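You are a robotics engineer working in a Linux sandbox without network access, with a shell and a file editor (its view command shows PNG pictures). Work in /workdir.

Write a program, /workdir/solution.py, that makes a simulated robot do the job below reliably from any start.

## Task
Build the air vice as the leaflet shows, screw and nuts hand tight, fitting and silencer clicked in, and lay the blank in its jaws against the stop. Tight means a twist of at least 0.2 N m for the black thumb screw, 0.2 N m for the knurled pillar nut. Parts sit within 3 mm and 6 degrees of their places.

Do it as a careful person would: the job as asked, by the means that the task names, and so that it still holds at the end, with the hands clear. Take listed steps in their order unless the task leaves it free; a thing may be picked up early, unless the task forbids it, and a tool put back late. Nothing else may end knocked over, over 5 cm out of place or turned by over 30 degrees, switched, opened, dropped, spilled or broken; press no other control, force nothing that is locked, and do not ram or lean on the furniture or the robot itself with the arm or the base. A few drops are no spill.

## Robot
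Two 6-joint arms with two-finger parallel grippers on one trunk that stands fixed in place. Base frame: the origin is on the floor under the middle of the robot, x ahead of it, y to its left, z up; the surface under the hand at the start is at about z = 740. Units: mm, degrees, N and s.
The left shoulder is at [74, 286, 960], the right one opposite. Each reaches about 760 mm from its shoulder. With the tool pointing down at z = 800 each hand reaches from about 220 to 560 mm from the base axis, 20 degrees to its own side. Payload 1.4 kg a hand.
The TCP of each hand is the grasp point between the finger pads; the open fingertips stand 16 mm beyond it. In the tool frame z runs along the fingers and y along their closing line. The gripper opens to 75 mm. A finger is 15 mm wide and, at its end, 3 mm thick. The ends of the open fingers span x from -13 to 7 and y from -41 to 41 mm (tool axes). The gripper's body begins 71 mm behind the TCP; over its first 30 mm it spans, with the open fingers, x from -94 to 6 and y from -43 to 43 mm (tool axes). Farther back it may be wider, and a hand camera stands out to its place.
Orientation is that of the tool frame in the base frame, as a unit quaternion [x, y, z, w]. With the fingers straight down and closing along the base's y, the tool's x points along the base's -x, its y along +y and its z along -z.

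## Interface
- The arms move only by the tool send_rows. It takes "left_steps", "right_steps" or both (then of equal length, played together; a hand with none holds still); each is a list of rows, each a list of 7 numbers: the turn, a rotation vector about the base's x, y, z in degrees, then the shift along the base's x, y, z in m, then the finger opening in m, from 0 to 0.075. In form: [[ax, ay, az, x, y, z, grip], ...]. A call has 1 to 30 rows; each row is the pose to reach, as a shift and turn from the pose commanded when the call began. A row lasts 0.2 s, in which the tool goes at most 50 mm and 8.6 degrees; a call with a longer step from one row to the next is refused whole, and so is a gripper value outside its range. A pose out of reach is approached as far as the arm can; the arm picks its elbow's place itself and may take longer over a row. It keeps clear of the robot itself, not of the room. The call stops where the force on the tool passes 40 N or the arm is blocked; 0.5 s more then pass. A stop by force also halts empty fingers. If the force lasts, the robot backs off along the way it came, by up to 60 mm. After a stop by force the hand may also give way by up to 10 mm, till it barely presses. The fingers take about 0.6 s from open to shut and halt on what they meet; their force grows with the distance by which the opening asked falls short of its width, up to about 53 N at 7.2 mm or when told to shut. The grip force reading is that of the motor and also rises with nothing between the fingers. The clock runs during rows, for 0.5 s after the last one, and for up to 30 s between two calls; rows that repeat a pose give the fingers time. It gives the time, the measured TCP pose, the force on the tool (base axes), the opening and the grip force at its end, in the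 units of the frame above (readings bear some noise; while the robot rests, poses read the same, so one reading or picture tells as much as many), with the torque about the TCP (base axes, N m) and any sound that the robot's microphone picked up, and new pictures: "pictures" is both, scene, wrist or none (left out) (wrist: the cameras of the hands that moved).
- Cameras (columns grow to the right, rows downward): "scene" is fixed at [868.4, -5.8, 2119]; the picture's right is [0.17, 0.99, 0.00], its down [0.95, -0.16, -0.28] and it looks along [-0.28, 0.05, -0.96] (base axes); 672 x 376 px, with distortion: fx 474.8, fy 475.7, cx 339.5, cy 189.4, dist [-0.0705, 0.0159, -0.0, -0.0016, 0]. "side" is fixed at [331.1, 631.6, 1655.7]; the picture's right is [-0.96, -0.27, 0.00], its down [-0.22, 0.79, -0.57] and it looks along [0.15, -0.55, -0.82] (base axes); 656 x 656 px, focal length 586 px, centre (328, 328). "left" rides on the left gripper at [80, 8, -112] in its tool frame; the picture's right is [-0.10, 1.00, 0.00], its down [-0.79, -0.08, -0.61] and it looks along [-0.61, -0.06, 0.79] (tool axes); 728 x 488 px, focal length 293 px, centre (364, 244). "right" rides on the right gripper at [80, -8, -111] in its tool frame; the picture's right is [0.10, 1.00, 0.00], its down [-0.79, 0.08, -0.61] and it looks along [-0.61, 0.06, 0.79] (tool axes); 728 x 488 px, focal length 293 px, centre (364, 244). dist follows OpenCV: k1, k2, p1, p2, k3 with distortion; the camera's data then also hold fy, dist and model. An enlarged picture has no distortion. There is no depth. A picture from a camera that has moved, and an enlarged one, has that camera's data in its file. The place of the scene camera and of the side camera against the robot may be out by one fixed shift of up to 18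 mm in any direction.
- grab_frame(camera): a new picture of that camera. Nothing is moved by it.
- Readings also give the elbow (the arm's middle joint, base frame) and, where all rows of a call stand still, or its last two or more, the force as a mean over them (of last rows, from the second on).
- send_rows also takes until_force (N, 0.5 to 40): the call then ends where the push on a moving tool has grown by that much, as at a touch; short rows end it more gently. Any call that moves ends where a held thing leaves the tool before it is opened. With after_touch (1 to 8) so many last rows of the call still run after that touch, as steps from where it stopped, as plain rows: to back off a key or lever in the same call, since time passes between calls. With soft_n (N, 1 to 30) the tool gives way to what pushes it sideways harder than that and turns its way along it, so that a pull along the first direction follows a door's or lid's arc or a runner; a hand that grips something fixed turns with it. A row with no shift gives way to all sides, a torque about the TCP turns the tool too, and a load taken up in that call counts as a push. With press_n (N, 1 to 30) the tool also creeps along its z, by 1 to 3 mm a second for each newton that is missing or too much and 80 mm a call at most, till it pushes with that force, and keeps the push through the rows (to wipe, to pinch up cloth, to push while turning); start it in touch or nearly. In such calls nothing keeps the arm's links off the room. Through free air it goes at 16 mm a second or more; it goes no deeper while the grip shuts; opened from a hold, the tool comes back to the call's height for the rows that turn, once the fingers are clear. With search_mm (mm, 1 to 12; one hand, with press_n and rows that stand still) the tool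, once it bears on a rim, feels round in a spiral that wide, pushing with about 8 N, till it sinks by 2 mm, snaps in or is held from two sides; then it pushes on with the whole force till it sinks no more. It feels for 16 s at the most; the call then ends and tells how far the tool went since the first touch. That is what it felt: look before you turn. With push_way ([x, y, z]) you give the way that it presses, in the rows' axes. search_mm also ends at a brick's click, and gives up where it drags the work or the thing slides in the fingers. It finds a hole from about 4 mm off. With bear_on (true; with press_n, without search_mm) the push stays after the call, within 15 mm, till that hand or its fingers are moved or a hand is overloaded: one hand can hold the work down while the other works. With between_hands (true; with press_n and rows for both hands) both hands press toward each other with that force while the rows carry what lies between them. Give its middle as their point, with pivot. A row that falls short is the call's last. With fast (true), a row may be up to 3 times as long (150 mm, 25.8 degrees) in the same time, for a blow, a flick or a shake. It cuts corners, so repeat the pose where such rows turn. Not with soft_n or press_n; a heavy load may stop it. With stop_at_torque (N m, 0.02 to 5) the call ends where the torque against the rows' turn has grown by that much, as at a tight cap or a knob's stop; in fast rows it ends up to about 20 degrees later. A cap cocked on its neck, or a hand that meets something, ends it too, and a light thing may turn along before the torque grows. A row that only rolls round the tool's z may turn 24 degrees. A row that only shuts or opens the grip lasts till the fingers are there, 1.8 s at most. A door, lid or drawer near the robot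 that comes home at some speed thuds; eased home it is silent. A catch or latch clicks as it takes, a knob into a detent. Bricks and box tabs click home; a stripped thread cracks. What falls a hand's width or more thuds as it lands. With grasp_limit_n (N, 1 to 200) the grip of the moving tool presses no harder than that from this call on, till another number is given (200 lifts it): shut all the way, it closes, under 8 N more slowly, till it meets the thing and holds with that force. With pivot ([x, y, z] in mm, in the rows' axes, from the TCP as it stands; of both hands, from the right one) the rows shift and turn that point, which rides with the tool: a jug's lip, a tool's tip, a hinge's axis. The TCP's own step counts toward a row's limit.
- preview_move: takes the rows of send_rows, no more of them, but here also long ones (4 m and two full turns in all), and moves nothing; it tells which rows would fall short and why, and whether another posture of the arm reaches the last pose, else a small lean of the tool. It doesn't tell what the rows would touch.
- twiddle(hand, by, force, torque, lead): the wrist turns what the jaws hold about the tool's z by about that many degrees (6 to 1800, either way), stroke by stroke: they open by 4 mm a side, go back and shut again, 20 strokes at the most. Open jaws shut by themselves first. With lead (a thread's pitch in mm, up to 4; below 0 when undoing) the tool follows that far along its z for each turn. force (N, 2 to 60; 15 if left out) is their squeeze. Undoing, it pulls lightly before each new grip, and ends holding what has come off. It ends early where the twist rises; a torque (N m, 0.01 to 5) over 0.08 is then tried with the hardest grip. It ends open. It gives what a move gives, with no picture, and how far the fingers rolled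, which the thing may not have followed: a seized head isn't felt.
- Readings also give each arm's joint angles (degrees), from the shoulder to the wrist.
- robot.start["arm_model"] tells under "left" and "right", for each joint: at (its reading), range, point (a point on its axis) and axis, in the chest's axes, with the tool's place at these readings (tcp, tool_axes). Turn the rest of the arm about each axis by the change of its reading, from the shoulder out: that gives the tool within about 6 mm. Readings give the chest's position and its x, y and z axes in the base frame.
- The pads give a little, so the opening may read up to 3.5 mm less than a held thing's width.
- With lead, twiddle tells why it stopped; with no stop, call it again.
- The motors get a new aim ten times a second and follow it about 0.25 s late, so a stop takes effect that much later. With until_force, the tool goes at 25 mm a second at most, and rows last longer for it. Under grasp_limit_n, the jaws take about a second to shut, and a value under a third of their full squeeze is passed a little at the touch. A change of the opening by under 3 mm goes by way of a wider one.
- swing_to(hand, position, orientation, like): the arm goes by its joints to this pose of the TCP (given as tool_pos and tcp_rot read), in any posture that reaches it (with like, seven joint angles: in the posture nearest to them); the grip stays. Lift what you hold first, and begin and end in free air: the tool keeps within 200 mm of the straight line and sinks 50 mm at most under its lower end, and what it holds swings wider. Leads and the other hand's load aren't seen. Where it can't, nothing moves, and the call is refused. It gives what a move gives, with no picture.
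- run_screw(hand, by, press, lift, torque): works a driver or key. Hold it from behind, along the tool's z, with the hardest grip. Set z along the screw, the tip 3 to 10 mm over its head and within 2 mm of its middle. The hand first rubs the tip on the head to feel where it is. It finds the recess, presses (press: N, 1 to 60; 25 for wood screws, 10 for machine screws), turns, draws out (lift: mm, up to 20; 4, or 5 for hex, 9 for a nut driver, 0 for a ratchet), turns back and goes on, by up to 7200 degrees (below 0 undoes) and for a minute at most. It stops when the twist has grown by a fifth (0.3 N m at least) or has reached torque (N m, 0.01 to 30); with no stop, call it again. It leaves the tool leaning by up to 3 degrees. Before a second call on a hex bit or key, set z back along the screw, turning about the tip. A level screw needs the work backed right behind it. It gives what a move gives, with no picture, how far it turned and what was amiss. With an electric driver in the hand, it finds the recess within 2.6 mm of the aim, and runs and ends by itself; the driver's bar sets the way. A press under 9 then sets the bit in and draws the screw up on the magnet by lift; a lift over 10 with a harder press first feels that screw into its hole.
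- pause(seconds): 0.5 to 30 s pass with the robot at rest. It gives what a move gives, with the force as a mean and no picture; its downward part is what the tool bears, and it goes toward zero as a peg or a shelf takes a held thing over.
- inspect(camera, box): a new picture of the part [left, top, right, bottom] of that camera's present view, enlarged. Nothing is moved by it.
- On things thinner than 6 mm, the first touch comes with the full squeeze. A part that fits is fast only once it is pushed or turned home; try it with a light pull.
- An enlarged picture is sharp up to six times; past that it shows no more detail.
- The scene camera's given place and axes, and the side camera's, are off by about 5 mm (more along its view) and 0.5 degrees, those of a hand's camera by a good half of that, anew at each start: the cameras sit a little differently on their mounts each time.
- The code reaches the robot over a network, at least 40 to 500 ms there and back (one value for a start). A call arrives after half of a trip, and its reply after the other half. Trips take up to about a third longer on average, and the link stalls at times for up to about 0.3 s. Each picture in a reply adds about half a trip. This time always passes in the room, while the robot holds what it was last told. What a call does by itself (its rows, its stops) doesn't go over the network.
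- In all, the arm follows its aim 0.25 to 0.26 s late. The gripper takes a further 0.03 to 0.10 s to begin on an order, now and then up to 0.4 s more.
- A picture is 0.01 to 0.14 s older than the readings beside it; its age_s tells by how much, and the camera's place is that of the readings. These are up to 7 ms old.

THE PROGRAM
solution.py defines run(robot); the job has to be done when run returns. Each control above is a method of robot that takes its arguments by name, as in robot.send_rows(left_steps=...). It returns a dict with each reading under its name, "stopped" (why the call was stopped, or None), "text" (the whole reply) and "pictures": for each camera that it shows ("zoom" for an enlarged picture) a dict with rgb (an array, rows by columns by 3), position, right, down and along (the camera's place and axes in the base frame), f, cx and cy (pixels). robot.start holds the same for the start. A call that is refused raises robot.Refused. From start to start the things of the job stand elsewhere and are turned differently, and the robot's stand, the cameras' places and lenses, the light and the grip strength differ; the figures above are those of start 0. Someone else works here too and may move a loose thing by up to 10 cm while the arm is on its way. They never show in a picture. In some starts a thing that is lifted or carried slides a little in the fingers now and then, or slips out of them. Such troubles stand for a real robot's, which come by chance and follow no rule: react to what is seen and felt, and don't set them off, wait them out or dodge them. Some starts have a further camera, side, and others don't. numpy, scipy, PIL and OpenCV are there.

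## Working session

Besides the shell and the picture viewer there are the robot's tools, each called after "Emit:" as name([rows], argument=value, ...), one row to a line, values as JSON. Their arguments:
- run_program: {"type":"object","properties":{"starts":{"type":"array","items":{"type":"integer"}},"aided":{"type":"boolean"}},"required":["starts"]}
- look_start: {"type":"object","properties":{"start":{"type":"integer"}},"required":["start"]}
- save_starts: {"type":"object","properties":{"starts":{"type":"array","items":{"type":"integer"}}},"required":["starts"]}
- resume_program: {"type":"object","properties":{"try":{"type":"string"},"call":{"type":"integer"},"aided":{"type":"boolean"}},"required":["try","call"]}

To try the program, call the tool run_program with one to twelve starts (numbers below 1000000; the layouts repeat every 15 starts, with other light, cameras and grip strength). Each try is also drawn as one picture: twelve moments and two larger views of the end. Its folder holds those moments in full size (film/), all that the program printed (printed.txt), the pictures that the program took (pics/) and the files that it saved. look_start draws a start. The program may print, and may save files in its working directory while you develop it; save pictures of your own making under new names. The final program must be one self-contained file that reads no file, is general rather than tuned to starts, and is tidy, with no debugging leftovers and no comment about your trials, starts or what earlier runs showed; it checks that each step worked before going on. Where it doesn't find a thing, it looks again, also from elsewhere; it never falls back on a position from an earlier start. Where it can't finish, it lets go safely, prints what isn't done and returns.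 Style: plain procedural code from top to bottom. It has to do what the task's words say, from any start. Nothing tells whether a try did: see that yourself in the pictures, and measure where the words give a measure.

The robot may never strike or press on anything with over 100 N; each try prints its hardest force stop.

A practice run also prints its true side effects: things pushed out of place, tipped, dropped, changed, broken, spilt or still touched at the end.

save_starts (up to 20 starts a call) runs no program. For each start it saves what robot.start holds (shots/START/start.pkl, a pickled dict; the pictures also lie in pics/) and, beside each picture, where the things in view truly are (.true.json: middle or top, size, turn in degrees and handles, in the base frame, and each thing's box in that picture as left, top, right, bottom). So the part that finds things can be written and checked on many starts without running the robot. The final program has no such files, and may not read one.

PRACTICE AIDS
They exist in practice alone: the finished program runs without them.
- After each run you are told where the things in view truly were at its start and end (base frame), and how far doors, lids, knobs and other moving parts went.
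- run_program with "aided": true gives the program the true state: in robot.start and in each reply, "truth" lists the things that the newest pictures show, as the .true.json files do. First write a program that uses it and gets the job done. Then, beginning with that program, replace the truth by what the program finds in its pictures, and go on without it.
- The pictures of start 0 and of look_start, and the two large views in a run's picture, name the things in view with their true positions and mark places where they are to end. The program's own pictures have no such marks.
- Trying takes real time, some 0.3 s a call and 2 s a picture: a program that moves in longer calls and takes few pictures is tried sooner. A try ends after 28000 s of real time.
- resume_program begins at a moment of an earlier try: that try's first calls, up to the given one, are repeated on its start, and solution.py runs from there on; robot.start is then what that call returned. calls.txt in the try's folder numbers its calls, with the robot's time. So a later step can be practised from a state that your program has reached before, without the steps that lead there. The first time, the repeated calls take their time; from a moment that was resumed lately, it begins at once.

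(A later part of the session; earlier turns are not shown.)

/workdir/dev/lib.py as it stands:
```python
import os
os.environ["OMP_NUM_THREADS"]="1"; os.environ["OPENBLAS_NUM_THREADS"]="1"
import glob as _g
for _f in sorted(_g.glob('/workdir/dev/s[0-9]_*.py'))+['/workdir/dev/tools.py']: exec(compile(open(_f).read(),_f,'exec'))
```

```bash
cd /workdir/dev; cat s7_look.py s8_plan.py
```

```text
# ---------------------------------------------------------------- looking

def hand_shapes(arm):
    T, (swing, shoulder, elbow) = hand(arm), arm.angles[:3]
    upper = pose(rz(swing), arm.shoulder + arm.error[:3]) @ pose(ry(shoulder), (OFFSET, 0, 0))
    return [dict(kind="finger", T=T @ pose(p=(0, arm.opening / 2, 0)), grown=1.0),
            dict(kind="thumb", T=T @ pose(p=(0, -arm.opening / 2, 0)), grown=1.0), dict(kind="palm", T=T),
            dict(kind="limb", T=upper), dict(kind="limb", T=upper @ pose(ry(elbow - CROOK), UP * UPPER_ARM))]


def solids(world, *without):
    """Everything that can hide something else."""
    found = list(world.things)
    for arm in world.arms:
        found += hand_shapes(arm) if not arm.parked else []
        if arm.held:
            arm.held["T"] = hand(arm) @ arm.held["in_hand"]
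            found.append(arm.held)
    return [solid for solid in found if not any(solid is other for other in without)]


def pixels_in(picture, view, points):
    """Where points show in a camera's whole picture, distortion and all."""
    offsets = project(view, points)[0] - view["c"]
    k1, k2 = picture["dist"][:2] if picture.get("dist") is not None else (0, 0)
    r2 = np.minimum(np.square(offsets / view["f"]).sum(1, keepdims=True), 1.5)
    return view["c"] + offsets * (1 + k1 * r2 + k2 * r2 ** 2)


def enlarged(world, camera, size, centre, zoom):
    half = size / zoom / 2
    centre = np.clip(centre, half, size - half)
    box = np.rint(np.r_[centre - half, centre + half]).astype(int).tolist()
    return world.robot.inspect(camera=camera, box=box)["pictures"]["zoom"]


def camera_view(world, camera, T, points=None, most=6.0):
    """A new view from a camera at pose T, enlarged to the points if there are any."""
    if points is None:
        picture = world.robot.grab_frame(camera=camera)["pictures"][camera]
    else:
        picture = world.robot.start["pictures"][camera]
        whole = dict(make_view(picture), T=T)
        at = pixels_in(picture, whole, points).clip(0, whole["size"])
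        zoom = np.clip((whole["size"] / (np.ptp(at, axis=0) + 1)).min(), 1.2, most)
        picture = enlarged(world, camera, whole["size"], (at.min(0) + at.max(0)) / 2, zoom)
    return dict(make_view(picture), T=T)


def hand_view(world, arm, points=None):
    return camera_view(world, arm.name, hand(arm) @ arm.camera, points, 3.5)


def around(thing, margin):
    """The corners of a box around a thing."""
    corners = apply(thing["T"], SHAPES[thing["kind"]]["corners"])
    return np.array(list(itertools.product(*zip(corners.min(0) - margin, corners.max(0) + margin))))


def mount_camera(world, arm):
    """Finds how the hand camera sits on the hand, from how it sees the open fingers."""
    view = make_view(world.robot.start["pictures"][arm.name], inv(tool_pose(arm, arm.angles)[0]))
    fingers = [dict(kind=kind, T=pose(p=(0, side * OPEN / 2, 0))) for kind, side in (("finger", 1), ("thumb", -1))]
    result = search(fingers, [view], [], spread(3, 0.3), view["T"][:3, 3], 12, 0)
    arm.camera = inv(result["X"]) @ view["T"] if result["support"] > 0.5 else view["T"]


def vice(world):
    return [world.base] + [thing for thing in world.things if thing.get("home")]


def follow_vice(world):
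    """Notes how the vice has slid on the table, from a new view of the scene camera, which it gives."""
    view = camera_view(world, "scene", world.cameras["scene"], around(world.base, 25))
    parts = vice(world)
    result = search(parts, [view], solids(world, *parts), spread((4, 4, 0.01), (0.01, 0.01, 1)), middle(world.base), 4)
    trace("vice", result["support"], result["count"], pose_twist(result["X"], middle(world.base)) * DEG)
    if result["support"] < 0.45 - 20 / (result["count"] + 1):
        raise Trouble("the vice is not where it was")
    for thing in parts if result["support"] * result["count"] > 120 else ():
        thing["T"] = result["X"] @ thing["T"]
    return view


def take_bearings(world, arm, views):
    """Corrects the arm's error, and the views, by where they show the vice. Tells whether they do."""
    arm.local, before = np.eye(4), hand(arm)
    T, J = hand(arm), tool_pose(arm, arm.angles)[1]
    H = np.c_[np.eye(6, 3), J, J @ sag(arm.angles)]
    noise = spread(0.7, 0.15) + 0.15 ** 2 * np.outer(J[:, 0], J[:, 0])
    prior = H @ arm.doubt @ H.T + 4 * noise
    for view in views:
        view["T"] = T @ arm.camera
    tries = 48 if np.trace(prior[3:, 3:]) > np.radians(1.5) ** 2 else 4
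    result = search(vice(world), views, solids(world, *vice(world)), prior, T[:3, 3], tries)
    seen = result["support"] > 0.5 and result["count"] > 60
    if seen:
        twist = pose_twist(inv(result["X"]), T[:3, 3])
        gain = arm.doubt @ H.T @ np.linalg.inv(H @ arm.doubt @ H.T + noise + np.linalg.pinv(result["known"]))
        arm.error = arm.error + gain @ twist
        arm.doubt = 1.03 * (arm.doubt - gain @ H @ arm.doubt)
    arm.local = (inv(result["X"]) @ T if seen else before) @ inv(hand(arm))
    for view in views:
        view["T"] = hand(arm) @ arm.camera
    trace("bearings", arm.name, result["support"], result["count"], pose_twist(inv(result["X"]), T[:3, 3]) * DEG, arm.error)
    return seen


def find_vice(world, arm, *views):
    """Notes where the vice is and where the hand is against it. Gives the scene camera's view of it."""
    view = follow_vice(world)
    if not take_bearings(world, arm, [hand_view(world, arm), *views]):
        raise Trouble("the %s hand's camera does not find the vice" % arm.name)
    return view


def use(world, arm):
    for other in world.arms:
        if other is not arm:
            park(world, other)


def outlooks(world, arm, centre, distances, spots):
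    """Tool poses in free air from which the hand camera has centre at one of the spots of its picture."""
    bearing, poses = np.degrees(np.arctan2(*(centre - arm.shoulder)[1::-1])), []
    for turn, tilt, distance, spot in itertools.product(range(-90, 91, 30), (-30, -10, 10, 35), distances, spots):
        R = rz(bearing + turn) @ ry(-tilt) @ DOWN
        poses.append(pose(R, centre - R @ apply(arm.camera, distance * unit(np.r_[spot, 1]))))
    poses = np.array(poses)
    clear = lift_needed(widened(height_map(world), 30), poses, hand_points(OPEN, OPEN)) < -35
    return poses[clear & (readings_for(arm, poses)[1] > 8)]


def calibrate(world, arm):
    """Measures the arm's error by looking at the base from the postures that tell most about it."""
    use(world, arm)
    centre, seen = middle(world.base), 0
    poses = outlooks(world, arm, centre, (260, 340, 420), ((0, 0), (-0.4, 0), (0.4, 0), (0, -0.4), (0, 0.4)))
    choices = [(T, np.c_[np.eye(6, 3), tool_pose(arm, readings_for(arm, T)[0])[1], np.zeros(6)]) for T in poses]
    for _ in range(min(10, len(choices))):
        gains = [np.linalg.det(H @ arm.doubt @ H.T + spread(1, 0.2)) for _, H in choices]
        near = [np.linalg.norm(T[:3, 3] - centre) for T, _ in choices]
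        travel(world, arm, choices.pop(np.argmax(gains / np.power(near, 2)) if seen else np.argmin(near))[0])
        seen += take_bearings(world, arm, [hand_view(world, arm, around(world.base, 10 if seen > 2 else 50))])
        if seen == 5:
            return
    raise Trouble("the %s hand's camera does not find the base" % arm.name)


def two_views(world, centre):
    """Close views of a point from two sides, and the arm whose camera took them."""
    arm = min(world.arms, key=lambda arm: abs(np.linalg.norm(centre - arm.shoulder) - 450))
    use(world, arm)
    poses = outlooks(world, arm, centre, (210, 260, 330), ((0, -0.45), (0, 0)))
    if not len(poses):
        raise Trouble("no hand camera gets near enough")
    eyes = (poses @ arm.camera)[:, :3, 3] - centre
    costs, views = np.linalg.norm(eyes, axis=1) / 300 - unit(eyes)[:, 2], []
    for _ in range(2):
        travel(world, arm, poses[costs.argmin()], OPEN)
        views.append(hand_view(world, arm, centre + 50 * np.vstack([np.eye(3), -np.eye(3)])))
        costs = costs + 3 * np.maximum(unit(eyes) @ unit(eyes[costs.argmin()]), 0.8)
    return arm, views


def identify(views, things, kinds, centre):
    """The thing of those kinds that the views show best near centre, in whatever pose, besides the known things."""
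    grid, guesses = np.mgrid[-24:25:1.5, -24:25:1.5, -21:22:3].reshape(3, -1).T + centre, []
    grid = grid[~np.any([inside(grid, thing, 2) for thing in things if np.linalg.norm(middle(thing) - centre) < 200], 0).ravel()
                | np.zeros(len(grid), bool)]
    shifts = [np.rint((project(view, grid)[0] - project(view, centre)[0]) / 4 + 45).clip(0, 90).astype(int) for view in views]
    for kind in kinds:
        tilts = [resting(kind, ry(tilt)) for tilt in range(0, 181, 15)] if kind in ROUND else rests(kind)
        for rest in tilts:
            for turn in range(0, 360, 360 if kind in ROUND and abs(rest[2, 2]) > 0.99 else 12):
                thing = dict(kind=kind, T=pose(rz(turn)) @ rest)
                scores = -1.0 * (grid[:, 2] < TABLE + middle(thing)[2] - 6)
                thing["T"] = shifted(thing["T"], centre - middle(thing))
                for view, shift in zip(views, shifts):
                    scores += edge_scores(view, *visible_edges(view, [thing], [], 6.0, 80)[:2], 2, 45)[shift[:, 1], shift[:, 0]]
                guesses.append((scores.max(), dict(thing, T=shifted(thing["T"], grid[scores.argmax()] - centre))))
    found = []
    for score, thing in sorted(guesses, key=lambda guess: -guess[0])[:14]:
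        thing["T"] = fit([thing], views, things, spread(3, 8), middle(thing), 3, most=200)["X"] @ thing["T"]
        fits = [fit([thing], [view], things, spread(1, 1), middle(thing), 2, most=200) for view in views]
        found.append(dict(thing, clear=np.mean([f["support"] * min(1, f["count"] / 60) for f in fits]), doubt=1.5))
    return max(found, key=lambda thing: thing["clear"])


def overview(world, camera, area, zoom):
    """A view from above on area (x0, x1, y0, y1), joined from enlarged pictures of a fixed camera."""
    picture = world.robot.grab_frame(camera=camera)["pictures"][camera]
    whole = make_view(picture)
    whole["T"] = world.cameras.setdefault(camera, whole["T"])
    spots = np.array(list(itertools.product(np.arange(*area[:2], 15), np.arange(*area[2:], 15), [TABLE + 10])))
    at = pixels_in(picture, whole, spots)
    at, tile, views = at[(at > 0).all(1) & (at < whole["size"]).all(1)], whole["size"] / zoom * 0.94, [whole]
    for v in np.arange(at[:, 1].min(initial=9999), at[:, 1].max(initial=0), tile[1]):
        row = at[np.abs(at[:, 1] - v - tile[1] / 2) <= tile[1] / 2 + 1, 0]
        for u in np.arange(row.min(), row.max() + 0.1, tile[0]):
            views.append(dict(make_view(enlarged(world, camera, whole["size"], (u, v) + tile / 2, zoom)), T=whole["T"]))
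    top = overhead(views, area)
    table_top(top)
    return top


def find_parts(world, top):
    """Adds the loose parts that the view from above shows and that aren't known yet."""
    find(top, [], world.things, {kind: n for kind, n in KINDS.items() if kind not in ROUND}, False, 0.95)
    find(top, [], world.things, {kind: n for kind, n in KINDS.items() if kind in ROUND}, False, 1.1)
    find(top, [], world.things, dict(KINDS, spacer=0), True, 0.7)


def survey(world):
    """Finds the table and the things on it with the scene camera."""
    whole = make_view(world.robot.grab_frame(camera="scene")["pictures"]["scene"])
    world.table = table_top(overhead([whole], (100, 1100, -950, 950), 1.0))
    low, high = world.table.min(0), world.table.max(0)
    world.area = (low[0] - 25, low[0] + 540, max(low[1], -760), min(high[1], 760))
    top = overview(world, "scene", world.area, 4)
    find(top, [], world.things, dict(base=1), False, 0.6)
    if not world.things:
        raise Trouble("the base is not to be seen")
    world.base = base = world.things[0]
    base["T"] = fit([base], [top], [], spread(20, (0.01, 0.01, 1)), middle(base), 4)["X"] @ base["T"]
    top["T"], world.cameras["scene"] = (shifted(T, UP * (TABLE - base["T"][2, 3])) for T in (top["T"], world.cameras["scene"]))
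    base.update(T=pose(rz(heading(base["T"])), (*base["T"][:2, 3], TABLE)), doubt=0)
    find(top, [], world.things, dict(leaflet=1, rack=1), False, 0.5)
    find_parts(world, top)
    trace_view("survey", top, world.things)


def wake(robot):
    """Clears the arms from the table, finds the things on it and calibrates the arms."""
    world = SimpleNamespace(robot=robot, arms=[make_arm("left", 1), make_arm("right", -1)], things=[], cameras={}, grasps={}, clicked=False)
    take(world, robot.start)
    for arm in world.arms:
        mount_camera(world, arm)
    for arm in world.arms:
        swing_aside(world, arm)
    survey(world)
    left, right = world.arms
    calibrate(world, right)
    left.error[:3], left.doubt[:3, :3] = right.error[:3], right.doubt[:3, :3] + np.eye(3) * 9
    calibrate(world, left)
    return world


# ---------------------------------------------------------------- choosing grasps

NEVER = 1000.0
# Where things can be pinched: point, turn of the closing line from the thing's y, width, cost, room along the face.
PINCHES = dict(
    dowel=[((0, 0, 24), 0, 10, 0, 0)],
    pin=[((0, 0, 50), 0, 10, 0, 0)],
    screw=[((0, 0, 60), 0, 26, 0, 0)],
    nut=[((0, 0, 31), 0, 25, 0, 0), ((0, 0, 12), 0, 15, 3, 0)],
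    fitting=[((0, 0, 24), 0, 14, 0, 0)],
    silencer=[((0, 0, 20), 0, 14, 0, 0)],
    fixed=[((-1, 0, 17), 90, 38, 0, 22)],
    slider=[((0, 0, 16), 90, 40, 0, 14), ((0, 0, 20), 0, 50, 0, 12)],
    keeper=[((0, 0, 9), 90, 48, 0, 12), ((0, 8, 9), 90, 48, 0.3, 0), ((0, 0, 9), 0, 36, 0, 17)],
    cylinder=[((0, 0, 35), 90, 60, 0, 16), ((-1, 0, 30), 0, 50, 0, 18)],
    soft=[((5, 0, 28), 0, 56, 0, 0), ((5.8, 19, 33), 90, 11.6, 0.5, 0), ((5.8, -19, 33), 90, 11.6, 0.5, 0)],
    guard=[((0, 0, 28), 0, 51, 0, 10), ((0, 0, 37), 90, 32.8, 1, 20)],
    blank=[((0, 0, 14), 0, 56.4, 0, 22), ((0, 0, 14), 90, 64, 1, 19)],
)
# Each finger's gap to the thing, the hand's margin to everything else, and the cost of having no more.
CLEARANCES = ((3, 0, 5.0), (4.5, 2, 2.0), (6.5, 5, 0.6), (9, 9, 0.0))


def grasps(kind):
    """The ways to hold a thing: tool pose in its frame, width, cost, and rougher ways that end up much the same."""
    found, thing = [], dict(kind=kind, T=np.eye(4))
    for (point, turn, width, cost, room), flip in itertools.product(PINCHES[kind], (0,) if kind in ROUND else (0, 180)):
        snug, wide, point = hand_points(width + 3, width + 9), hand_points(OPEN, OPEN), np.array(point, float)
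        for tilt in range(-180, 180, 5 if kind in ROUND else 10):
            R = rz(turn + flip) @ ry(-tilt) @ DOWN
            G = pose(R, point - R @ PAD)
            if not inside(apply(G, snug), thing, 1.2).any():
                rough = [(shifted(about(rz(skew), point) @ G, rz(turn)[:, 0] * slide), abs(skew) / 6 + abs(slide) / 8)
                         for skew in range(-40, 41, 10) for slide in {-room, 0, room} if kind not in ROUND]
                rough = [(T, extra) for T, extra in rough if extra and not inside(apply(T, wide), thing, 3.5).any()]
                found.append(SimpleNamespace(G=G, width=width, cost=cost, rough=rough))
    return found


def symmetries(kind):
    """The motions that leave a thing as it was."""
    turns = range(0, 360, 10) if kind in ROUND else (0, 180) if kind in ("slider", "guard", "blank") else (0,)
    flips = (0, 180) if kind in ("dowel", "blank", "keeper") else (0,)
    return np.array([about(ry(flip), SHAPES[kind]["middle"]) @ pose(rz(turn)) for flip in flips for turn in turns])


def clearance_maps(world, thing):
    heights = height_map(world, thing)
    return [widened(heights, margin) + 1 for _, margin, _ in CLEARANCES]


def pose_costs(arm, maps, poses, width, give):
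    """How awkward each tool pose is, and its clearance. The hand may stay up to `give` higher than the pose."""
    flat = poses.reshape(-1, 4, 4)
    costs, levels = np.full(len(flat), NEVER), np.zeros(len(flat), int)
    live = np.flatnonzero((flat[:, 2, 2] < -0.3) & (np.linalg.norm(flat[:, :3, 3] - arm.shoulder, axis=1) < 780))
    angles, room = readings_for(arm, flat[live])
    posture = (np.maximum(62 - angles[:, 2], 0) / 14) ** 2 + (np.maximum(12 - room, 0) / 7) ** 2 + 1 + flat[live, 2, 2]
    live, posture = live[room > 0], posture[room > 0]
    for level, (heights, (gap, _, cost)) in enumerate(zip(maps, CLEARANCES)):
        points = hand_points(width, min(width + 2 * gap, OPEN))
        lift = np.concatenate([lift_needed(heights, flat[some], points) for some in np.array_split(live, len(live) // 2000 + 1)])
        live, posture, lift = live[lift <= give], posture[lift <= give], lift[lift <= give]
        total = posture + cost + 3 * (np.maximum(lift, 0) / give) ** 2
        levels[live[total < costs[live]]] = level
        costs[live] = np.minimum(costs[live], total)
    return costs.reshape(poses.shape[:-2]), levels.reshape(poses.shape[:-2])


def grasp_costs(world, maps, kind, poses, ways, give):
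    """The cost of each arm holding the thing at each pose in each way, at its best symmetry."""
    alike = np.array(poses)[:, None] @ symmetries(kind)
    return np.array([np.transpose([pose_costs(arm, maps, alike @ way.G, way.width, give)[0].min(1) + way.cost for way in ways])
                     for arm in world.arms])


def free_spots(world, thing, radius):
    """Places spread over the free table within easy reach."""
    free = footprint(world.table) & (height_map(world, thing) < TABLE + 1)
    room = cv2.distanceTransform(free, cv2.DIST_L2, 5) * CELL - radius
    spots = np.argwhere(room[::5, ::5] > 8) * 5 * CELL + MAP_CORNER
    near, far = np.sort([np.linalg.norm(spots - arm.shoulder[:2], axis=1) for arm in world.arms], axis=0)
    merit = np.minimum(room[cells(spots)], 45) - np.maximum(np.abs(near - 450) - 50, 0) / 3 - np.maximum(far - 520, 0) / 15
    found = []
    while len(found) < 14 and merit.max(initial=-99) > -40:
        found.append(np.r_[spots[merit.argmax()], TABLE])
        merit[np.linalg.norm(spots - found[-1][:2], axis=1) < 50] = -99
    return found


def site(T, entry=0.0, give=3.0, cost=0.0, final=False, against=(0, 0, 0)):
    """A place for a thing. It meets its seat `entry` above it, and may be let go `give` above it.

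    On its way down it is to lean on a face or stop that lies in the direction `against` of the base.
    """
    return SimpleNamespace(T=T, entry=entry, give=give, cost=cost, final=final, against=against)


def stopovers(world, thing, lying):
    """Where the thing can be put down to be taken anew."""
    kind, found = thing["kind"], []
    for i, rest in enumerate(rests(kind)[:None if lying else 1]):
        if kind in ("screw", "pin") and i == 0 or kind in ("pin", "silencer") and lean(rest) > 170:
            continue
        radius = np.linalg.norm(apply(rest, SHAPES[kind]["corners"])[:, :2], axis=1).max()
        rolls = kind in ROUND and abs(rest[2, 2]) < 0.99
        turns = range(0, 360, 20) if rolls or kind not in ROUND else [0]
        found += [site(pose(rz(turn), spot) @ rest, cost=4 * rolls + 2 * (kind in ("dowel", "fitting", "silencer")))
                  for spot in free_spots(world, thing, radius + 20 * (kind in ROUND)) for turn in turns]
    depth = dict(pin=12, dowel=12, screw=12, silencer=8, fitting=8).get(kind)
    heights = widened(height_map(world, thing), 14)
    for rack, (x, y, z, radius) in itertools.product(of_kind(world.things, "rack"), RACK_HOLES if depth else []):
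        T = pose(p=apply(rack["T"], (x, y, z - depth)))
        if radius > 5 and heights[cells(T[:3, 3])] < TABLE + RACK_TOP + 3:
            found.append(site(T, depth, 4))
    return found


def plan(world, thing, goal):
    """Chooses how to take the thing on its way to goal: a grasp, and the sites that it may go to, with their costs."""
    kind, maps = thing["kind"], clearance_maps(world, thing)
    ways = world.grasps[kind] = world.grasps.get(kind) or grasps(kind)
    direct = 2 * grasp_costs(world, maps, kind, [goal.T], ways, goal.give)[:, 0]
    picks = []
    for (a, arm), (w, way) in itertools.product(enumerate(world.arms), enumerate(ways)):
        holds, extras = zip((way.G, 0), *way.rough)
        poses = (thing["T"] @ symmetries(kind))[:, None] @ np.array(holds)
        for rough, width in ((slice(1), way.width), (slice(1, None), min(way.width + 14, OPEN - 6))):
            costs, levels = pose_costs(arm, maps, poses[:, rough], width, 4.0)
            costs = costs + extras[rough] + way.cost
            if costs.min(initial=NEVER) < NEVER:
                i = np.unravel_index(costs.argmin(), costs.shape)
                picks.append(SimpleNamespace(arm=arm, T=poses[:, rough][i], G=way.G, width=way.width, rough=bool(rough.start), cost=costs[i],
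                                             opening=min(width + 2 * CLEARANCES[levels[i]][0], OPEN), index=(a, w)))
    onward, sites = np.full_like(direct, NEVER), []

    def total(pick):
        return pick.cost + min(onward[pick.index], NEVER if pick.rough else direct[pick.index])

    for lying, enough in ((False, direct.min() + 5), (True, direct.min() + 30)):
        if picks and min(map(total, picks)) > enough:
            sites = stopovers(world, thing, lying)
            if sites:
                costs = grasp_costs(world, maps, kind, [s.T for s in sites], ways, 4.0)
                fees = np.array([s.cost + 4 for s in sites])
                for _ in range(5):
                    values = fees + (costs + np.minimum(direct, onward)[:, None]).min((0, 2))
                    onward = (costs + values[:, None]).min(1)
                for s, value in zip(sites, values):
                    s.cost = value
    if min(map(total, picks), default=NEVER) >= NEVER:
        return SimpleNamespace(thing=thing, total=NEVER)
    best = min(picks, key=total)
    trace("plan", kind, best.arm.name, "rough" * best.rough, "pick", best.cost, "direct", direct[best.index], direct.min(), "via", onward[best.index], "tilt", 180 - lean(best.T), "J3", readings_for(best.arm, best.T)[0][2])
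    return SimpleNamespace(**vars(best), thing=thing, total=total(best), sites=sites + [goal] * (not best.rough))


def seat(x, y, z, turn=0, **how):
    return site(pose(rz(turn), (x, y, z)), final=True, **how)


# The leaflet's steps, with each part's place on the base.
STEPS = [
    ("dowel", seat(-116, 26, DECK - 13.6, entry=13.6, give=8)),
    ("dowel", seat(-116, -26, DECK - 13.6, entry=13.6, give=8)),
    ("fixed", seat(-111, 0, DECK, entry=16.4)),
    ("screw", seat(-116, 0, DECK - 2.5, entry=34.5)),
    ("slider", seat(2.8, 0, DECK, entry=6.1)),
    ("keeper", seat(13.1, 45, RAIL, entry=23.3)),
    ("keeper", seat(13.1, -45, RAIL, 180, entry=23.3)),
    ("cylinder", seat(92.2, 0, DECK, entry=23.4)),
    *[("nut", seat(x, y, RAIL + 17.5, entry=5.8)) for y in (52, -52) for x in (13.1, 92.2)],
    ("soft", seat(-92, 0, DECK, entry=21.5, give=14, against=(-1, 0, 0))),
    ("soft", seat(-17.2, 0, DECK, 180, entry=21.5, give=14, against=(1, 0, 0))),
    ("guard", seat(42.5, 0, DECK, entry=16, give=15)),
    ("silencer", seat(74.2, 0, DECK + 34, entry=8, give=1)),
    ("fitting", seat(110.2, 0, DECK + 34, entry=8, give=1)),
    ("pin", seat(-54.7, 37.6, DECK - 13.6, entry=13.6)),
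    ("blank", seat(-54.6, 0.6, DECK + 35, 90, entry=5, against=(0, 1, 0))),
]
```

```bash
cd /workdir/dev; cat s9_work.py; cat ../solution.py
```

```text
# ---------------------------------------------------------------- taking and putting

WEIGHTS = dict(fixed=2.0, slider=1.5, cylinder=3.0, blank=2.0, keeper=1.0, soft=0.6, screw=0.4, nut=0.4)  # N
CLICKING, THREADED = ("silencer", "fitting"), ("screw", "nut")


def forget(world, thing):
    world.things[:] = [other for other in world.things if other is not thing]


def set_grip(world, arm, *openings):
    drive(world, arm, [joint_angles(arm, arm.sent)[0]] * len(openings), np.array(openings, float))


def look_closely(world, arm, thing):
    """Corrects a resting thing's pose by the hand camera, and gives the correction."""
    view = hand_view(world, arm, around(thing, 15))
    loose = 0.3 if lean(thing["T"]) < 1 else 5
    result = search([thing], [view], solids(world, thing), spread((3, 3, 0.7), (loose, loose, 2)), middle(thing), 8)
    trace("closely", thing["kind"], result["support"], result["count"], pose_twist(result["X"], middle(thing)) * DEG)
    trace_view("closely", view, moved([thing], result["X"]), solids(world, thing))
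    if result["support"] < 0.45:
        raise Trouble("the %s is not where it was" % thing["kind"])
    thing["T"] = result["X"] @ thing["T"]
    return result["X"]


def pick_up(world, pick):
    arm, thing, points = pick.arm, pick.thing, hand_points(pick.width, pick.opening)
    use(world, arm)
    height = np.clip(lift_needed(widened(height_map(world), 12), pick.T, points[points[:, 2] > 10]), 5, 35) + 12
    travel(world, arm, shifted(pick.T, (height + 20) * UP), OPEN)
    goal = look_closely(world, arm, thing) @ pick.T
    goal = shifted(goal, UP * np.clip(lift_needed(height_map(world, thing) + 1.5, goal, points), 0, 4))
    down = [readings_for(arm, shifted(goal, UP * z))[0] for z in np.arange(height, 12, -7)]
    alight(world, arm, goal, [*straight(arm, shifted(goal, UP * height), 20), *down], pick.opening, free=False)
    if (hand(arm) - goal)[2, 3] > 5:
        raise Trouble("the fingers have landed on something beside the %s" % thing["kind"])
    set_grip(world, arm, pick.width + 1, 0, 0)
    trace("gripped", arm.opening, pose_twist(inv(goal) @ hand(arm), PAD) * DEG)
    if arm.opening < pick.width - 4:
        set_grip(world, arm, pick.opening)
        raise Trouble("the fingers missed the %s" % thing["kind"])
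    forget(world, thing)
    arm.held, thing["in_hand"] = thing, inv(hand(arm)) @ thing["T"]
    thing["in_hand"][1, 3] = (inv(goal) @ thing["T"])[1, 3]
    if pick.rough:
        square = nearest_alike(thing["kind"], inv(pick.G), thing["in_hand"]) @ inv(thing["in_hand"])
        thing["in_hand"] = about(square[:3, :3], PAD) @ thing["in_hand"]
    arm.load = np.r_[UP * WEIGHTS.get(thing["kind"], 0.2), 0, 0, 0]
    glide(world, arm, shifted(hand(arm), 20 * UP), 7)


def sight_held(world, arm, target):
    """Measures how the held thing sits in the hand, and both against the vice if it is to go there."""
    thing, others = arm.held, solids(world, arm.held)
    views = [hand_view(world, arm, np.vstack([around(thing, 8), apply(target.T, UP * target.entry)]))]
    if target.final:
        before = world.base["T"]
        views.append(find_vice(world, arm, views[0]))
        target.T = world.base["T"] @ inv(before) @ target.T
        others = solids(world, thing)
    elif target.entry:
        rack = of_kind(world.things, "rack")
        result = search(rack, [hand_view(world, arm), views[0]], solids(world, *rack), spread((3, 3, 1), (0.3, 0.3, 0.7)), target.T[:3, 3], 6)
        trace("rack", result["support"], result["count"], pose_twist(result["X"], target.T[:3, 3]) * DEG)
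        if result["support"] > 0.5:
            arm.local = inv(result["X"]) @ arm.local
            views[0]["T"], others = hand(arm) @ arm.camera, solids(world, thing)
    T = hand(arm)
    for mm, degrees, tries in (((2.5, 0.8, 2.5), (1.5, 4, 1.5), 12), ((5, 3, 5), (10, 18, 20), 150)):
        result = search([thing], views, others, spread(mm, degrees, T[:3, :3]), apply(T, PAD), tries)
        trace("held", thing["kind"], result["support"], result["count"], pose_twist(inv(T) @ result["X"] @ T, PAD) * DEG)
        for view in views:
            trace_view("held", view, moved([thing], result["X"]) + vice(world), hand_shapes(arm))
        if result["support"] > (0.62 if tries < 100 else 0.45):
            thing["T"] = result["X"] @ thing["T"]
            thing["in_hand"] = inv(T) @ thing["T"]
            return
    raise Trouble("the %s is not to be seen in the hand" % thing["kind"])


def hand_for(arm, T):
    """The tool pose that puts the held thing at T."""
    return T @ inv(arm.held["in_hand"])


def nearest_alike(kind, T, near):
    """Of the poses that look like T, the one nearest to another."""
    if kind in ROUND:
        T = min((T @ S for S in symmetries(kind)[::36]), key=lambda A: -A[:3, 2] @ near[:3, 2])
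        return pose(turn_onto(near[:3, 2], T[:3, 2]) @ near[:3, :3], T[:3, 3])
    return max(T @ symmetries(kind), key=lambda A: np.trace(A[:3, :3].T @ near[:3, :3]))


def choose_site(world, arm, sites, width):
    """The best site for the held thing, turned to the best of its symmetries."""
    kind, maps, best = arm.held["kind"], clearance_maps(world, None), None
    for final in (True, False):
        some = [s for s in sites if s.final == final]
        if some:
            alike = np.array([s.T for s in some])[:, None] @ symmetries(kind)
            costs, levels = pose_costs(arm, maps, hand_for(arm, alike), width, some[0].give + 2)
            costs = costs * (1 + final) + [[s.cost] for s in some]
            i = np.unravel_index(costs.argmin(), costs.shape)
            if best is None or costs[i] < best.cost:
                best = SimpleNamespace(**dict(vars(some[i[0]]), T=alike[i], cost=costs[i], gap=CLEARANCES[levels[i]][0]))
    trace("site", best.final, best.cost, best.T[:3, 3].round(), "gap", best.gap)
    return best


def height_over(arm, goal):
    """How far the tool truly is above goal."""
    return (hand(arm) - goal)[2, 3] + FLEX * max(arm.force[2] + arm.load[2], 0)


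def bear_down(world, arm, goal, push, rock=0.0):
    """Goes down toward goal with a push (N), rocking the held thing by some degrees."""
    drop, foot = (hand(arm) - goal)[2, 3], apply(goal, arm.held["in_hand"][:3, 3] if arm.held else PAD)
    shares = np.linspace(0, 1, 13 if rock else int(abs(drop) / 4) + 3)[1:]
    swings = np.radians(rock) * np.sin(np.pi * shares) * np.array([np.cos(12 * shares), np.sin(12 * shares), 0 * shares])
    poses = [shifted(about(rot(swing), foot) @ goal, UP * drop * (1 - share) ** 2) for share, swing in zip(shares, swings.T)]
    path = readings_for(arm, np.array(poses))[0]
    end = at_rest(arm, path[-1]) + strain(arm, path[-1], np.r_[-push * UP, 0, 0, 0])
    drive(world, arm, along(arm, path, push) + [end])
    trace("  bear", push, rock, (hand(arm) - goal)[:3, 3].round(1), arm.force)


def lower(world, arm, goal, entry):
    """Lowers the held thing from the mouth of its seat, `entry` above goal. Gives how far above goal it ends."""
    height, stalls = height_over(arm, goal), 0
    while height > 1 and not world.clicked and stalls < (1 if height > entry - 1 else 3):
        stride = 5 if height > entry - 3 or stalls else 14
        bear_down(world, arm, shifted(goal, UP * max(height - stride, -1)), 1 + 2 * stalls, 1.5 * stalls)
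        before, height = height, height_over(arm, goal)
        stalls = 0 if height < before - 2 else stalls + 1
        trace("  height", height, "of", entry)
    return height


def let_go(world, arm, opening):
    """Takes the strain off the held thing, opens the fingers and draws the hand up."""
    thing, T = arm.held, hand(arm)
    T = shifted(T, UP * height_over(arm, T))
    angles = readings_for(arm, T)[0]
    laden = at_rest(arm, angles)
    arm.held, arm.load, thing["T"] = None, np.zeros(6), T @ thing["in_hand"]
    world.things.append(thing)
    drive(world, arm, [laden] + [at_rest(arm, angles)] * 3, np.array([0, 0, opening, opening]))
    glide(world, arm, shifted(T, UP * 40), 9)


def put_down(world, arm, target, width):
    """Sets the held thing in its site, feeling for it in a widening spiral, and lets go."""
    thing, opening = arm.held, min(width + 2 * target.gap, OPEN)
    against, clicks = world.base["T"][:3, :3] @ target.against, target.final and thing["kind"] in CLICKING
    drift, world.clicked = np.zeros(3), False
    for attempt in range(20):
        hover = shifted(hand_for(arm, target.T), UP * (target.entry + 10) - against * 6)
        if attempt == 0:
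            travel(world, arm, hover)
        elif attempt % 4 == 0:
            alight(world, arm, hover, straight(arm, shifted(hover, against * 6), 8))
        if attempt % 4 == 0:
            sight_held(world, arm, target)
            target.T = nearest_alike(thing["kind"], target.T, thing["T"])
        goal = hand_for(arm, target.T)
        early = 0 if clicks else max(lift_needed(widened(height_map(world), 2) + 1.5, goal, hand_points(width, opening)), 0)
        goal = shifted(goal, rz(137.5 * attempt)[:, 0] * 0.45 * np.sqrt(attempt) + UP * early + against * 1.5)
        entry = max(target.entry - early, 0)
        out = straight(arm, shifted(goal, UP * entry), 8) if height_over(arm, goal) < entry - 4 else ()
        alight(world, arm, shifted(goal, UP * (entry - 2) - drift), out, free=False, start=UP * 10 - against * 4)
        drift += 0.4 * ((np.diag([1, 1, 0]) - np.outer(against, against)) @ (hand(arm) - goal)[:3, 3]).clip(-2, 2)
        trace("peck", attempt, (inv(world.base["T"]) @ (hand(arm) @ thing["in_hand"] - target.T))[:3, 3].round(1), "early", early)
        if entry < 3 or lower(world, arm, goal, entry) < min(3.5, entry - 2.5) or world.clicked:
            break
    else:
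        raise Trouble("the %s does not go into its place" % thing["kind"])
    for push in (4, 8, 12) if clicks else ():
        if not world.clicked:
            bear_down(world, arm, goal, push, 1)
    let_go(world, arm, opening)
    thing["T"] = target.T


def drag(world, thing):
    """Draws a thing that can't be pinched where it lies to a better place, by pressing on its top."""
    kind, maps, corners = thing["kind"], clearance_maps(world, thing), apply(thing["T"], SHAPES[thing["kind"]]["corners"])
    blocked = (maps[3] > corners[:, 2].min() + 4) | (footprint(world.table) == 0)
    moves = [rz(way)[:, 0] * length for way in range(0, 360, 20) for length in (15, 35, 60, 90)]
    moves = [move for move in moves if not (blocked & footprint(np.vstack([corners + unit(move) * 8, corners + move]))).any()]
    top = np.r_[middle(thing)[:2], corners[:, 2].max()]
    ends = [shifted(about(rz(skew), top) @ thing["T"], move) for move in moves for skew in (0, -20, 20, 40)]
    later = grasp_costs(world, maps, kind, ends, world.grasps[kind], 4.0).min((0, 2)).reshape(-1, 4) + (0, 4, 4, 8)
    merits = [min(*costs, 25) + min(np.linalg.norm(top + move - arm.shoulder) for arm in world.arms) / 15 + np.linalg.norm(move) / 20
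              for costs, move in zip(later, moves)]
    choices = []
    for i, arm in itertools.product(np.argsort(merits)[:10], world.arms):
        bearing = np.degrees(np.arctan2(*(top - arm.shoulder)[1::-1]))
        turns = [rz(bearing + turn) @ ry(-tilt) @ DOWN @ rz(roll)
                 for turn in (-30, 0, 30) for tilt in range(20, 71, 10) for roll in range(-100, 101, 25)]
        poses = np.array([pose(R, top - R @ (0, 0, 15) + UP * (np.abs(R[2, :2]) @ (6, 2.7))) for R in turns])
        costs = np.max([pose_costs(arm, maps, pose(p=moves[i] * share) @ poses, 0, 1.0)[0] for share in np.linspace(0, 1, 5)], 0)
        costs += 4 * poses[:, 2, 2]
        choices.append((costs.min() + merits[i], arm, poses[costs.argmin()], moves[i]))
    cost, arm, T, move = min(choices, key=lambda choice: choice[0])
    trace("drag", kind, arm.name, cost, move, readings_for(arm, T))
    if cost > NEVER / 2:
        raise Trouble("the %s is out of reach" % kind)
    use(world, arm)
    travel(world, arm, shifted(T, UP * 20), 0)
    T = look_closely(world, arm, thing) @ T
    alight(world, arm, shifted(T, -UP), free=False)
    path = straight(arm, shifted(T, move), 6)
    drive(world, arm, along(arm, [arm.angles, *path, path[-1]], 5))
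    trace("dragged", (hand(arm) - T)[:3, 3], arm.force)
    drive(world, arm, [at_rest(arm, arm.angles)])
    glide(world, arm, shifted(hand(arm), UP * 30), 8)


# ---------------------------------------------------------------- screwing

THREAD, PITCH = 7.5, 1.25
TIGHT = 0.3  # N m


def best_stroke(world, thing):
    """The arm, the tool poses and the opening of the longest easy stroke about the thing's head, clockwise."""
    point, _, width, _, _ = PINCHES[thing["kind"]][0]
    maps, head, best = clearance_maps(world, thing), apply(thing["T"], point), None
    body = np.array([point for point in hand_points(width, width + 18) if point[2] < -40])
    for arm, tilt in itertools.product(world.arms, range(0, 56, 5)):
        bearing = np.degrees(np.arctan2(*(head - arm.shoulder)[1::-1]))
        turns = [rz(bearing + turn) @ ry(-tilt) @ DOWN for turn in range(110, -111, -5)]
        poses = np.array([pose(R, head - R @ PAD * 0.6) for R in turns])
        costs, levels = pose_costs(arm, maps, poses, width, 2.0)
        costs += np.maximum(lift_needed(maps[-1], poses, body) + 10, 0) / 2
        for limit in (1.5, 3, 6, 15):
            for first, last in np.flatnonzero(np.diff(np.r_[0, costs < limit, 0])).reshape(-1, 2):
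                merit = (last - first - 1) / (limit + 4) / (1 + tilt / 60)
                if best is None or merit > best[0]:
                    best = merit, arm, poses[first:last], width + 2 * CLEARANCES[levels[first:last].min()][0]
    return best[1:]


def tighten(world, thing, seated):
    """Runs a screw or nut down its thread to the height `seated` with a light grip, and twists it tight with a firm one."""
    width, left = PINCHES[thing["kind"]][0][2], np.clip(thing["T"][2, 3] - seated, 0, THREAD)
    thing["T"] = pose(p=(*thing["T"][:2, 3], seated))
    arm, poses, opening = best_stroke(world, thing)
    trace("stroke", arm.name, len(poses) * 5 - 5, "tilt", 180 - lean(poses[0]), opening, left)
    use(world, arm)
    at, last = len(poses) // 2, len(poses) - 1
    travel(world, arm, shifted(poses[at], UP * 35), opening)
    before = thing["T"]
    find_vice(world, arm)
    poses = thing["T"] @ inv(before) @ poses
    descend(world, arm, shifted(poses[at], UP * left))

    def swing(first, last, stride):
        angles = readings_for(arm, pose(p=UP * max(left, 0)) @ poses)[0]
        steps = first + eased(abs(last - first) / stride)[1:] * (last - first)
        return list(np.transpose([np.interp(steps, range(len(poses)), joint) for joint in angles.T]))

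    tight, astray, advance = False, False, PITCH * 5 * last / 360
    while not tight and not astray and left > -THREAD:
        back, forth = swing(at, 0, 3.2), swing(0, last, 3.2)
        if left > advance:
            drive(world, arm, along(arm, back + forth), np.r_[[opening] * len(back), [width - 2.5] * len(forth)])
        else:
            drive(world, arm, along(arm, back + back[-1:]), np.r_[[opening] * len(back), 0])
            tight = drive(world, arm, along(arm, swing(0, last, 1.2)), stop_at_torque=TIGHT)
        at = np.linalg.norm(poses[:, :3, 1] - hand(arm)[:3, 1], axis=1).argmin()
        astray = np.linalg.norm((hand(arm) - poses[at])[:2, 3]) > 7
        left = left - advance if arm.moment[2] < 0.3 else min(left - advance, 0)
        thing["T"][2, 3] = seated + max(left, 0)
        trace("  turned" if left > 0 else "tight?", tight, at, left, arm.opening, (hand(arm) - poses[at])[:3, 3].round(1), arm.moment[2], arm.force)
    drive(world, arm, [at_rest(arm, arm.angles)] * 3, np.array([0, opening, opening]))
    glide(world, arm, shifted(hand(arm), UP * 40), 9)
    if astray or not tight:
        raise Trouble("the %s does not come tight" % thing["kind"])
    return arm


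# ---------------------------------------------------------------- the job

# How far the parts that nothing centres may be from their places, along the base's axes.
PLAY = dict(slider=(1.0, 1.6), guard=(2.0, 1.8), blank=(2.0, 1.5))


def look_again(world):
    """Clears the arms away and finds the vice, the rack and the loose things anew."""
    for arm in world.arms:
        park(world, arm)
    top = overview(world, "scene", world.area, 4)
    for group in filter(None, (vice(world), of_kind(world.things, "rack"))):
        for mm, turn in [(4, 0)] + [(45, turn) for turn in sorted(range(-60, 61, 2), key=abs)]:
            centre, prior = middle(group[0]), spread((mm, mm, 0.01), (0.01, 0.01, 1))
            result = search(moved(group, about(rz(turn), centre)), [top], solids(world, *group), prior, centre, 4)
            if result["support"] > 0.55:
                trace("group", group[0]["kind"], result["support"], turn, pose_twist(result["X"], centre) * DEG)
                for thing in group:
                    thing["T"] = result["X"] @ about(rz(turn), centre) @ thing["T"]
                break
    for thing in [thing for thing in world.things if thing["kind"] in KINDS and not thing.get("home")]:
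        result = fit([thing], [top], solids(world, thing), spread((2, 2, 0.3), (0.3, 0.3, 2)), middle(thing), 4)
        if result["support"] > 0.65:
            thing["T"] = result["X"] @ thing["T"]
        else:
            trace("gone", thing["kind"], result["support"], middle(thing).round())
            forget(world, thing)
    find_parts(world, top)
    trace_view("again", top, world.things)


def sits_home(world, arm, thing, place, high=1.5):
    """Looks whether the thing sits at that place of the base, `high` above it at most, and notes where it is."""
    thing["T"], thing["home"] = nearest_alike(thing["kind"], world.base["T"] @ place, thing["T"]), False
    views = [hand_view(world, arm, around(thing, 15))]
    views.append(find_vice(world, arm, views[0]))
    thing["T"] = nearest_alike(thing["kind"], world.base["T"] @ place, thing["T"])
    allowed, base = np.array(PLAY.get(thing["kind"], (1.6, 1.6))), world.base["T"]
    for mm, degrees, tries in ((np.r_[allowed * 0.6, 3], 1.5, 6), ((4, 4, 12), 8, 80)):
        result = search([thing], views, solids(world, thing), spread(mm, degrees, base[:3, :3]), middle(thing), tries)
        off = pose_twist(inv(base) @ result["X"] @ base, apply(inv(base), middle(thing)))
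        trace("HOME?", thing["kind"], result["support"], result["count"], off * DEG)
        trace_view("home", views[0], moved([thing], result["X"]), solids(world, thing))
        if result["support"] > 0.58:
            thing["T"] = result["X"] @ thing["T"]
            turned = np.degrees(np.linalg.norm(off[3:5] if thing["kind"] in ROUND else off[3:]))
            thing.update(home=(np.abs(off[:2]) < allowed).all() and off[2] < high and turned < 4.5, doubt=0.4)
            return thing["home"]
    forget(world, thing)
    raise Trouble("the %s is not to be seen at its place" % thing["kind"])


def set_aside(world, arm):
    """Frees the hand: puts what it still holds on the table."""
    if arm.opening < 3:
        arm.held, arm.load = None, np.zeros(6)
        return
    target = choose_site(world, arm, stopovers(world, arm.held, True), arm.opening)
    try:
        put_down(world, arm, target, arm.opening)
    except Trouble:
        if arm.held:
            bear_down(world, arm, shifted(hand_for(arm, target.T), UP * target.entry), 1)
            let_go(world, arm, OPEN)


def bring(world, kind, place):
    """Takes a part of that kind to its place, by way of others where need be. Gives the arm and the part."""
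    for _ in range(8):
        goal = SimpleNamespace(**dict(vars(place), T=world.base["T"] @ place.T))
        picks = [plan(world, thing, goal) for thing in of_kind(world.things, kind) if not thing.get("home")]
        if not picks:
            raise Trouble("no %s is to be found" % kind)
        pick = min(picks, key=lambda pick: pick.total - NEVER * (np.linalg.norm((pick.thing["T"] - goal.T)[:2, 3]) < 15))
        if pick.total >= NEVER:
            drag(world, pick.thing)
            look_again(world)
            continue
        pick_up(world, pick)
        target = choose_site(world, pick.arm, pick.sites, pick.width)
        put_down(world, pick.arm, target, pick.width)
        if target.final:
            return pick.arm, pick.thing
    raise Trouble("no way is found to take the %s to its place" % kind)


def fit_part(world, kind, place):
    """Does one step of the leaflet, going on from a new look where something goes wrong. Tells whether it is done."""
    thing, upset, seated = {}, False, shifted(place.T, -UP * THREAD)
    for _ in range(8):
        try:
            for arm in world.arms:
                if arm.held:
                    set_aside(world, arm)
            if upset:
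                look_again(world)
            upset = False
            if not thing.get("home"):
                arm, thing = bring(world, kind, place)
                thing["home"] = sits_home(world, arm, thing, place.T) and (world.clicked or kind not in CLICKING)
                if thing["home"] and kind not in THREADED:
                    return True
            if thing["home"]:
                arm = tighten(world, thing, TABLE + seated[2, 3])
                if sits_home(world, arm, thing, seated, THREAD + 1.5) and thing["T"][2, 3] < TABLE + seated[2, 3] + 1.5:
                    return True
        except Trouble as trouble:
            trace("TROUBLE", trouble)
            print("While fitting the %s: %s." % (kind, trouble))
            upset = True
    return False
import sys
sys.path.insert(0,'/workdir/dev')
from lib import *
def run(robot):
    world=wake(Spy(robot)); checkpoint(world,'woke'); D=[]
    for t in world.things: trace(t['kind'],middle(t).round(),round(lean(t['T'])),t['clear'])
    spots=[middle(t) for t in world.things if t['kind'] in KINDS and (lean(t['T'])>3 or t['clear']<1.15)]
    if len(of_kind(world.things,'nut'))<4: spots.append(np.array([470.,0,760]))
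    for c in spots[:4]:
        D.append((c,two_views(world,c)[1]))
    pickle.dump((D,world.things),open('D.pkl','wb'))
    for a in world.arms: park(world,a)
    pickle.dump(overview(world,'scene',world.area,4),open('top.pkl','wb'))
```

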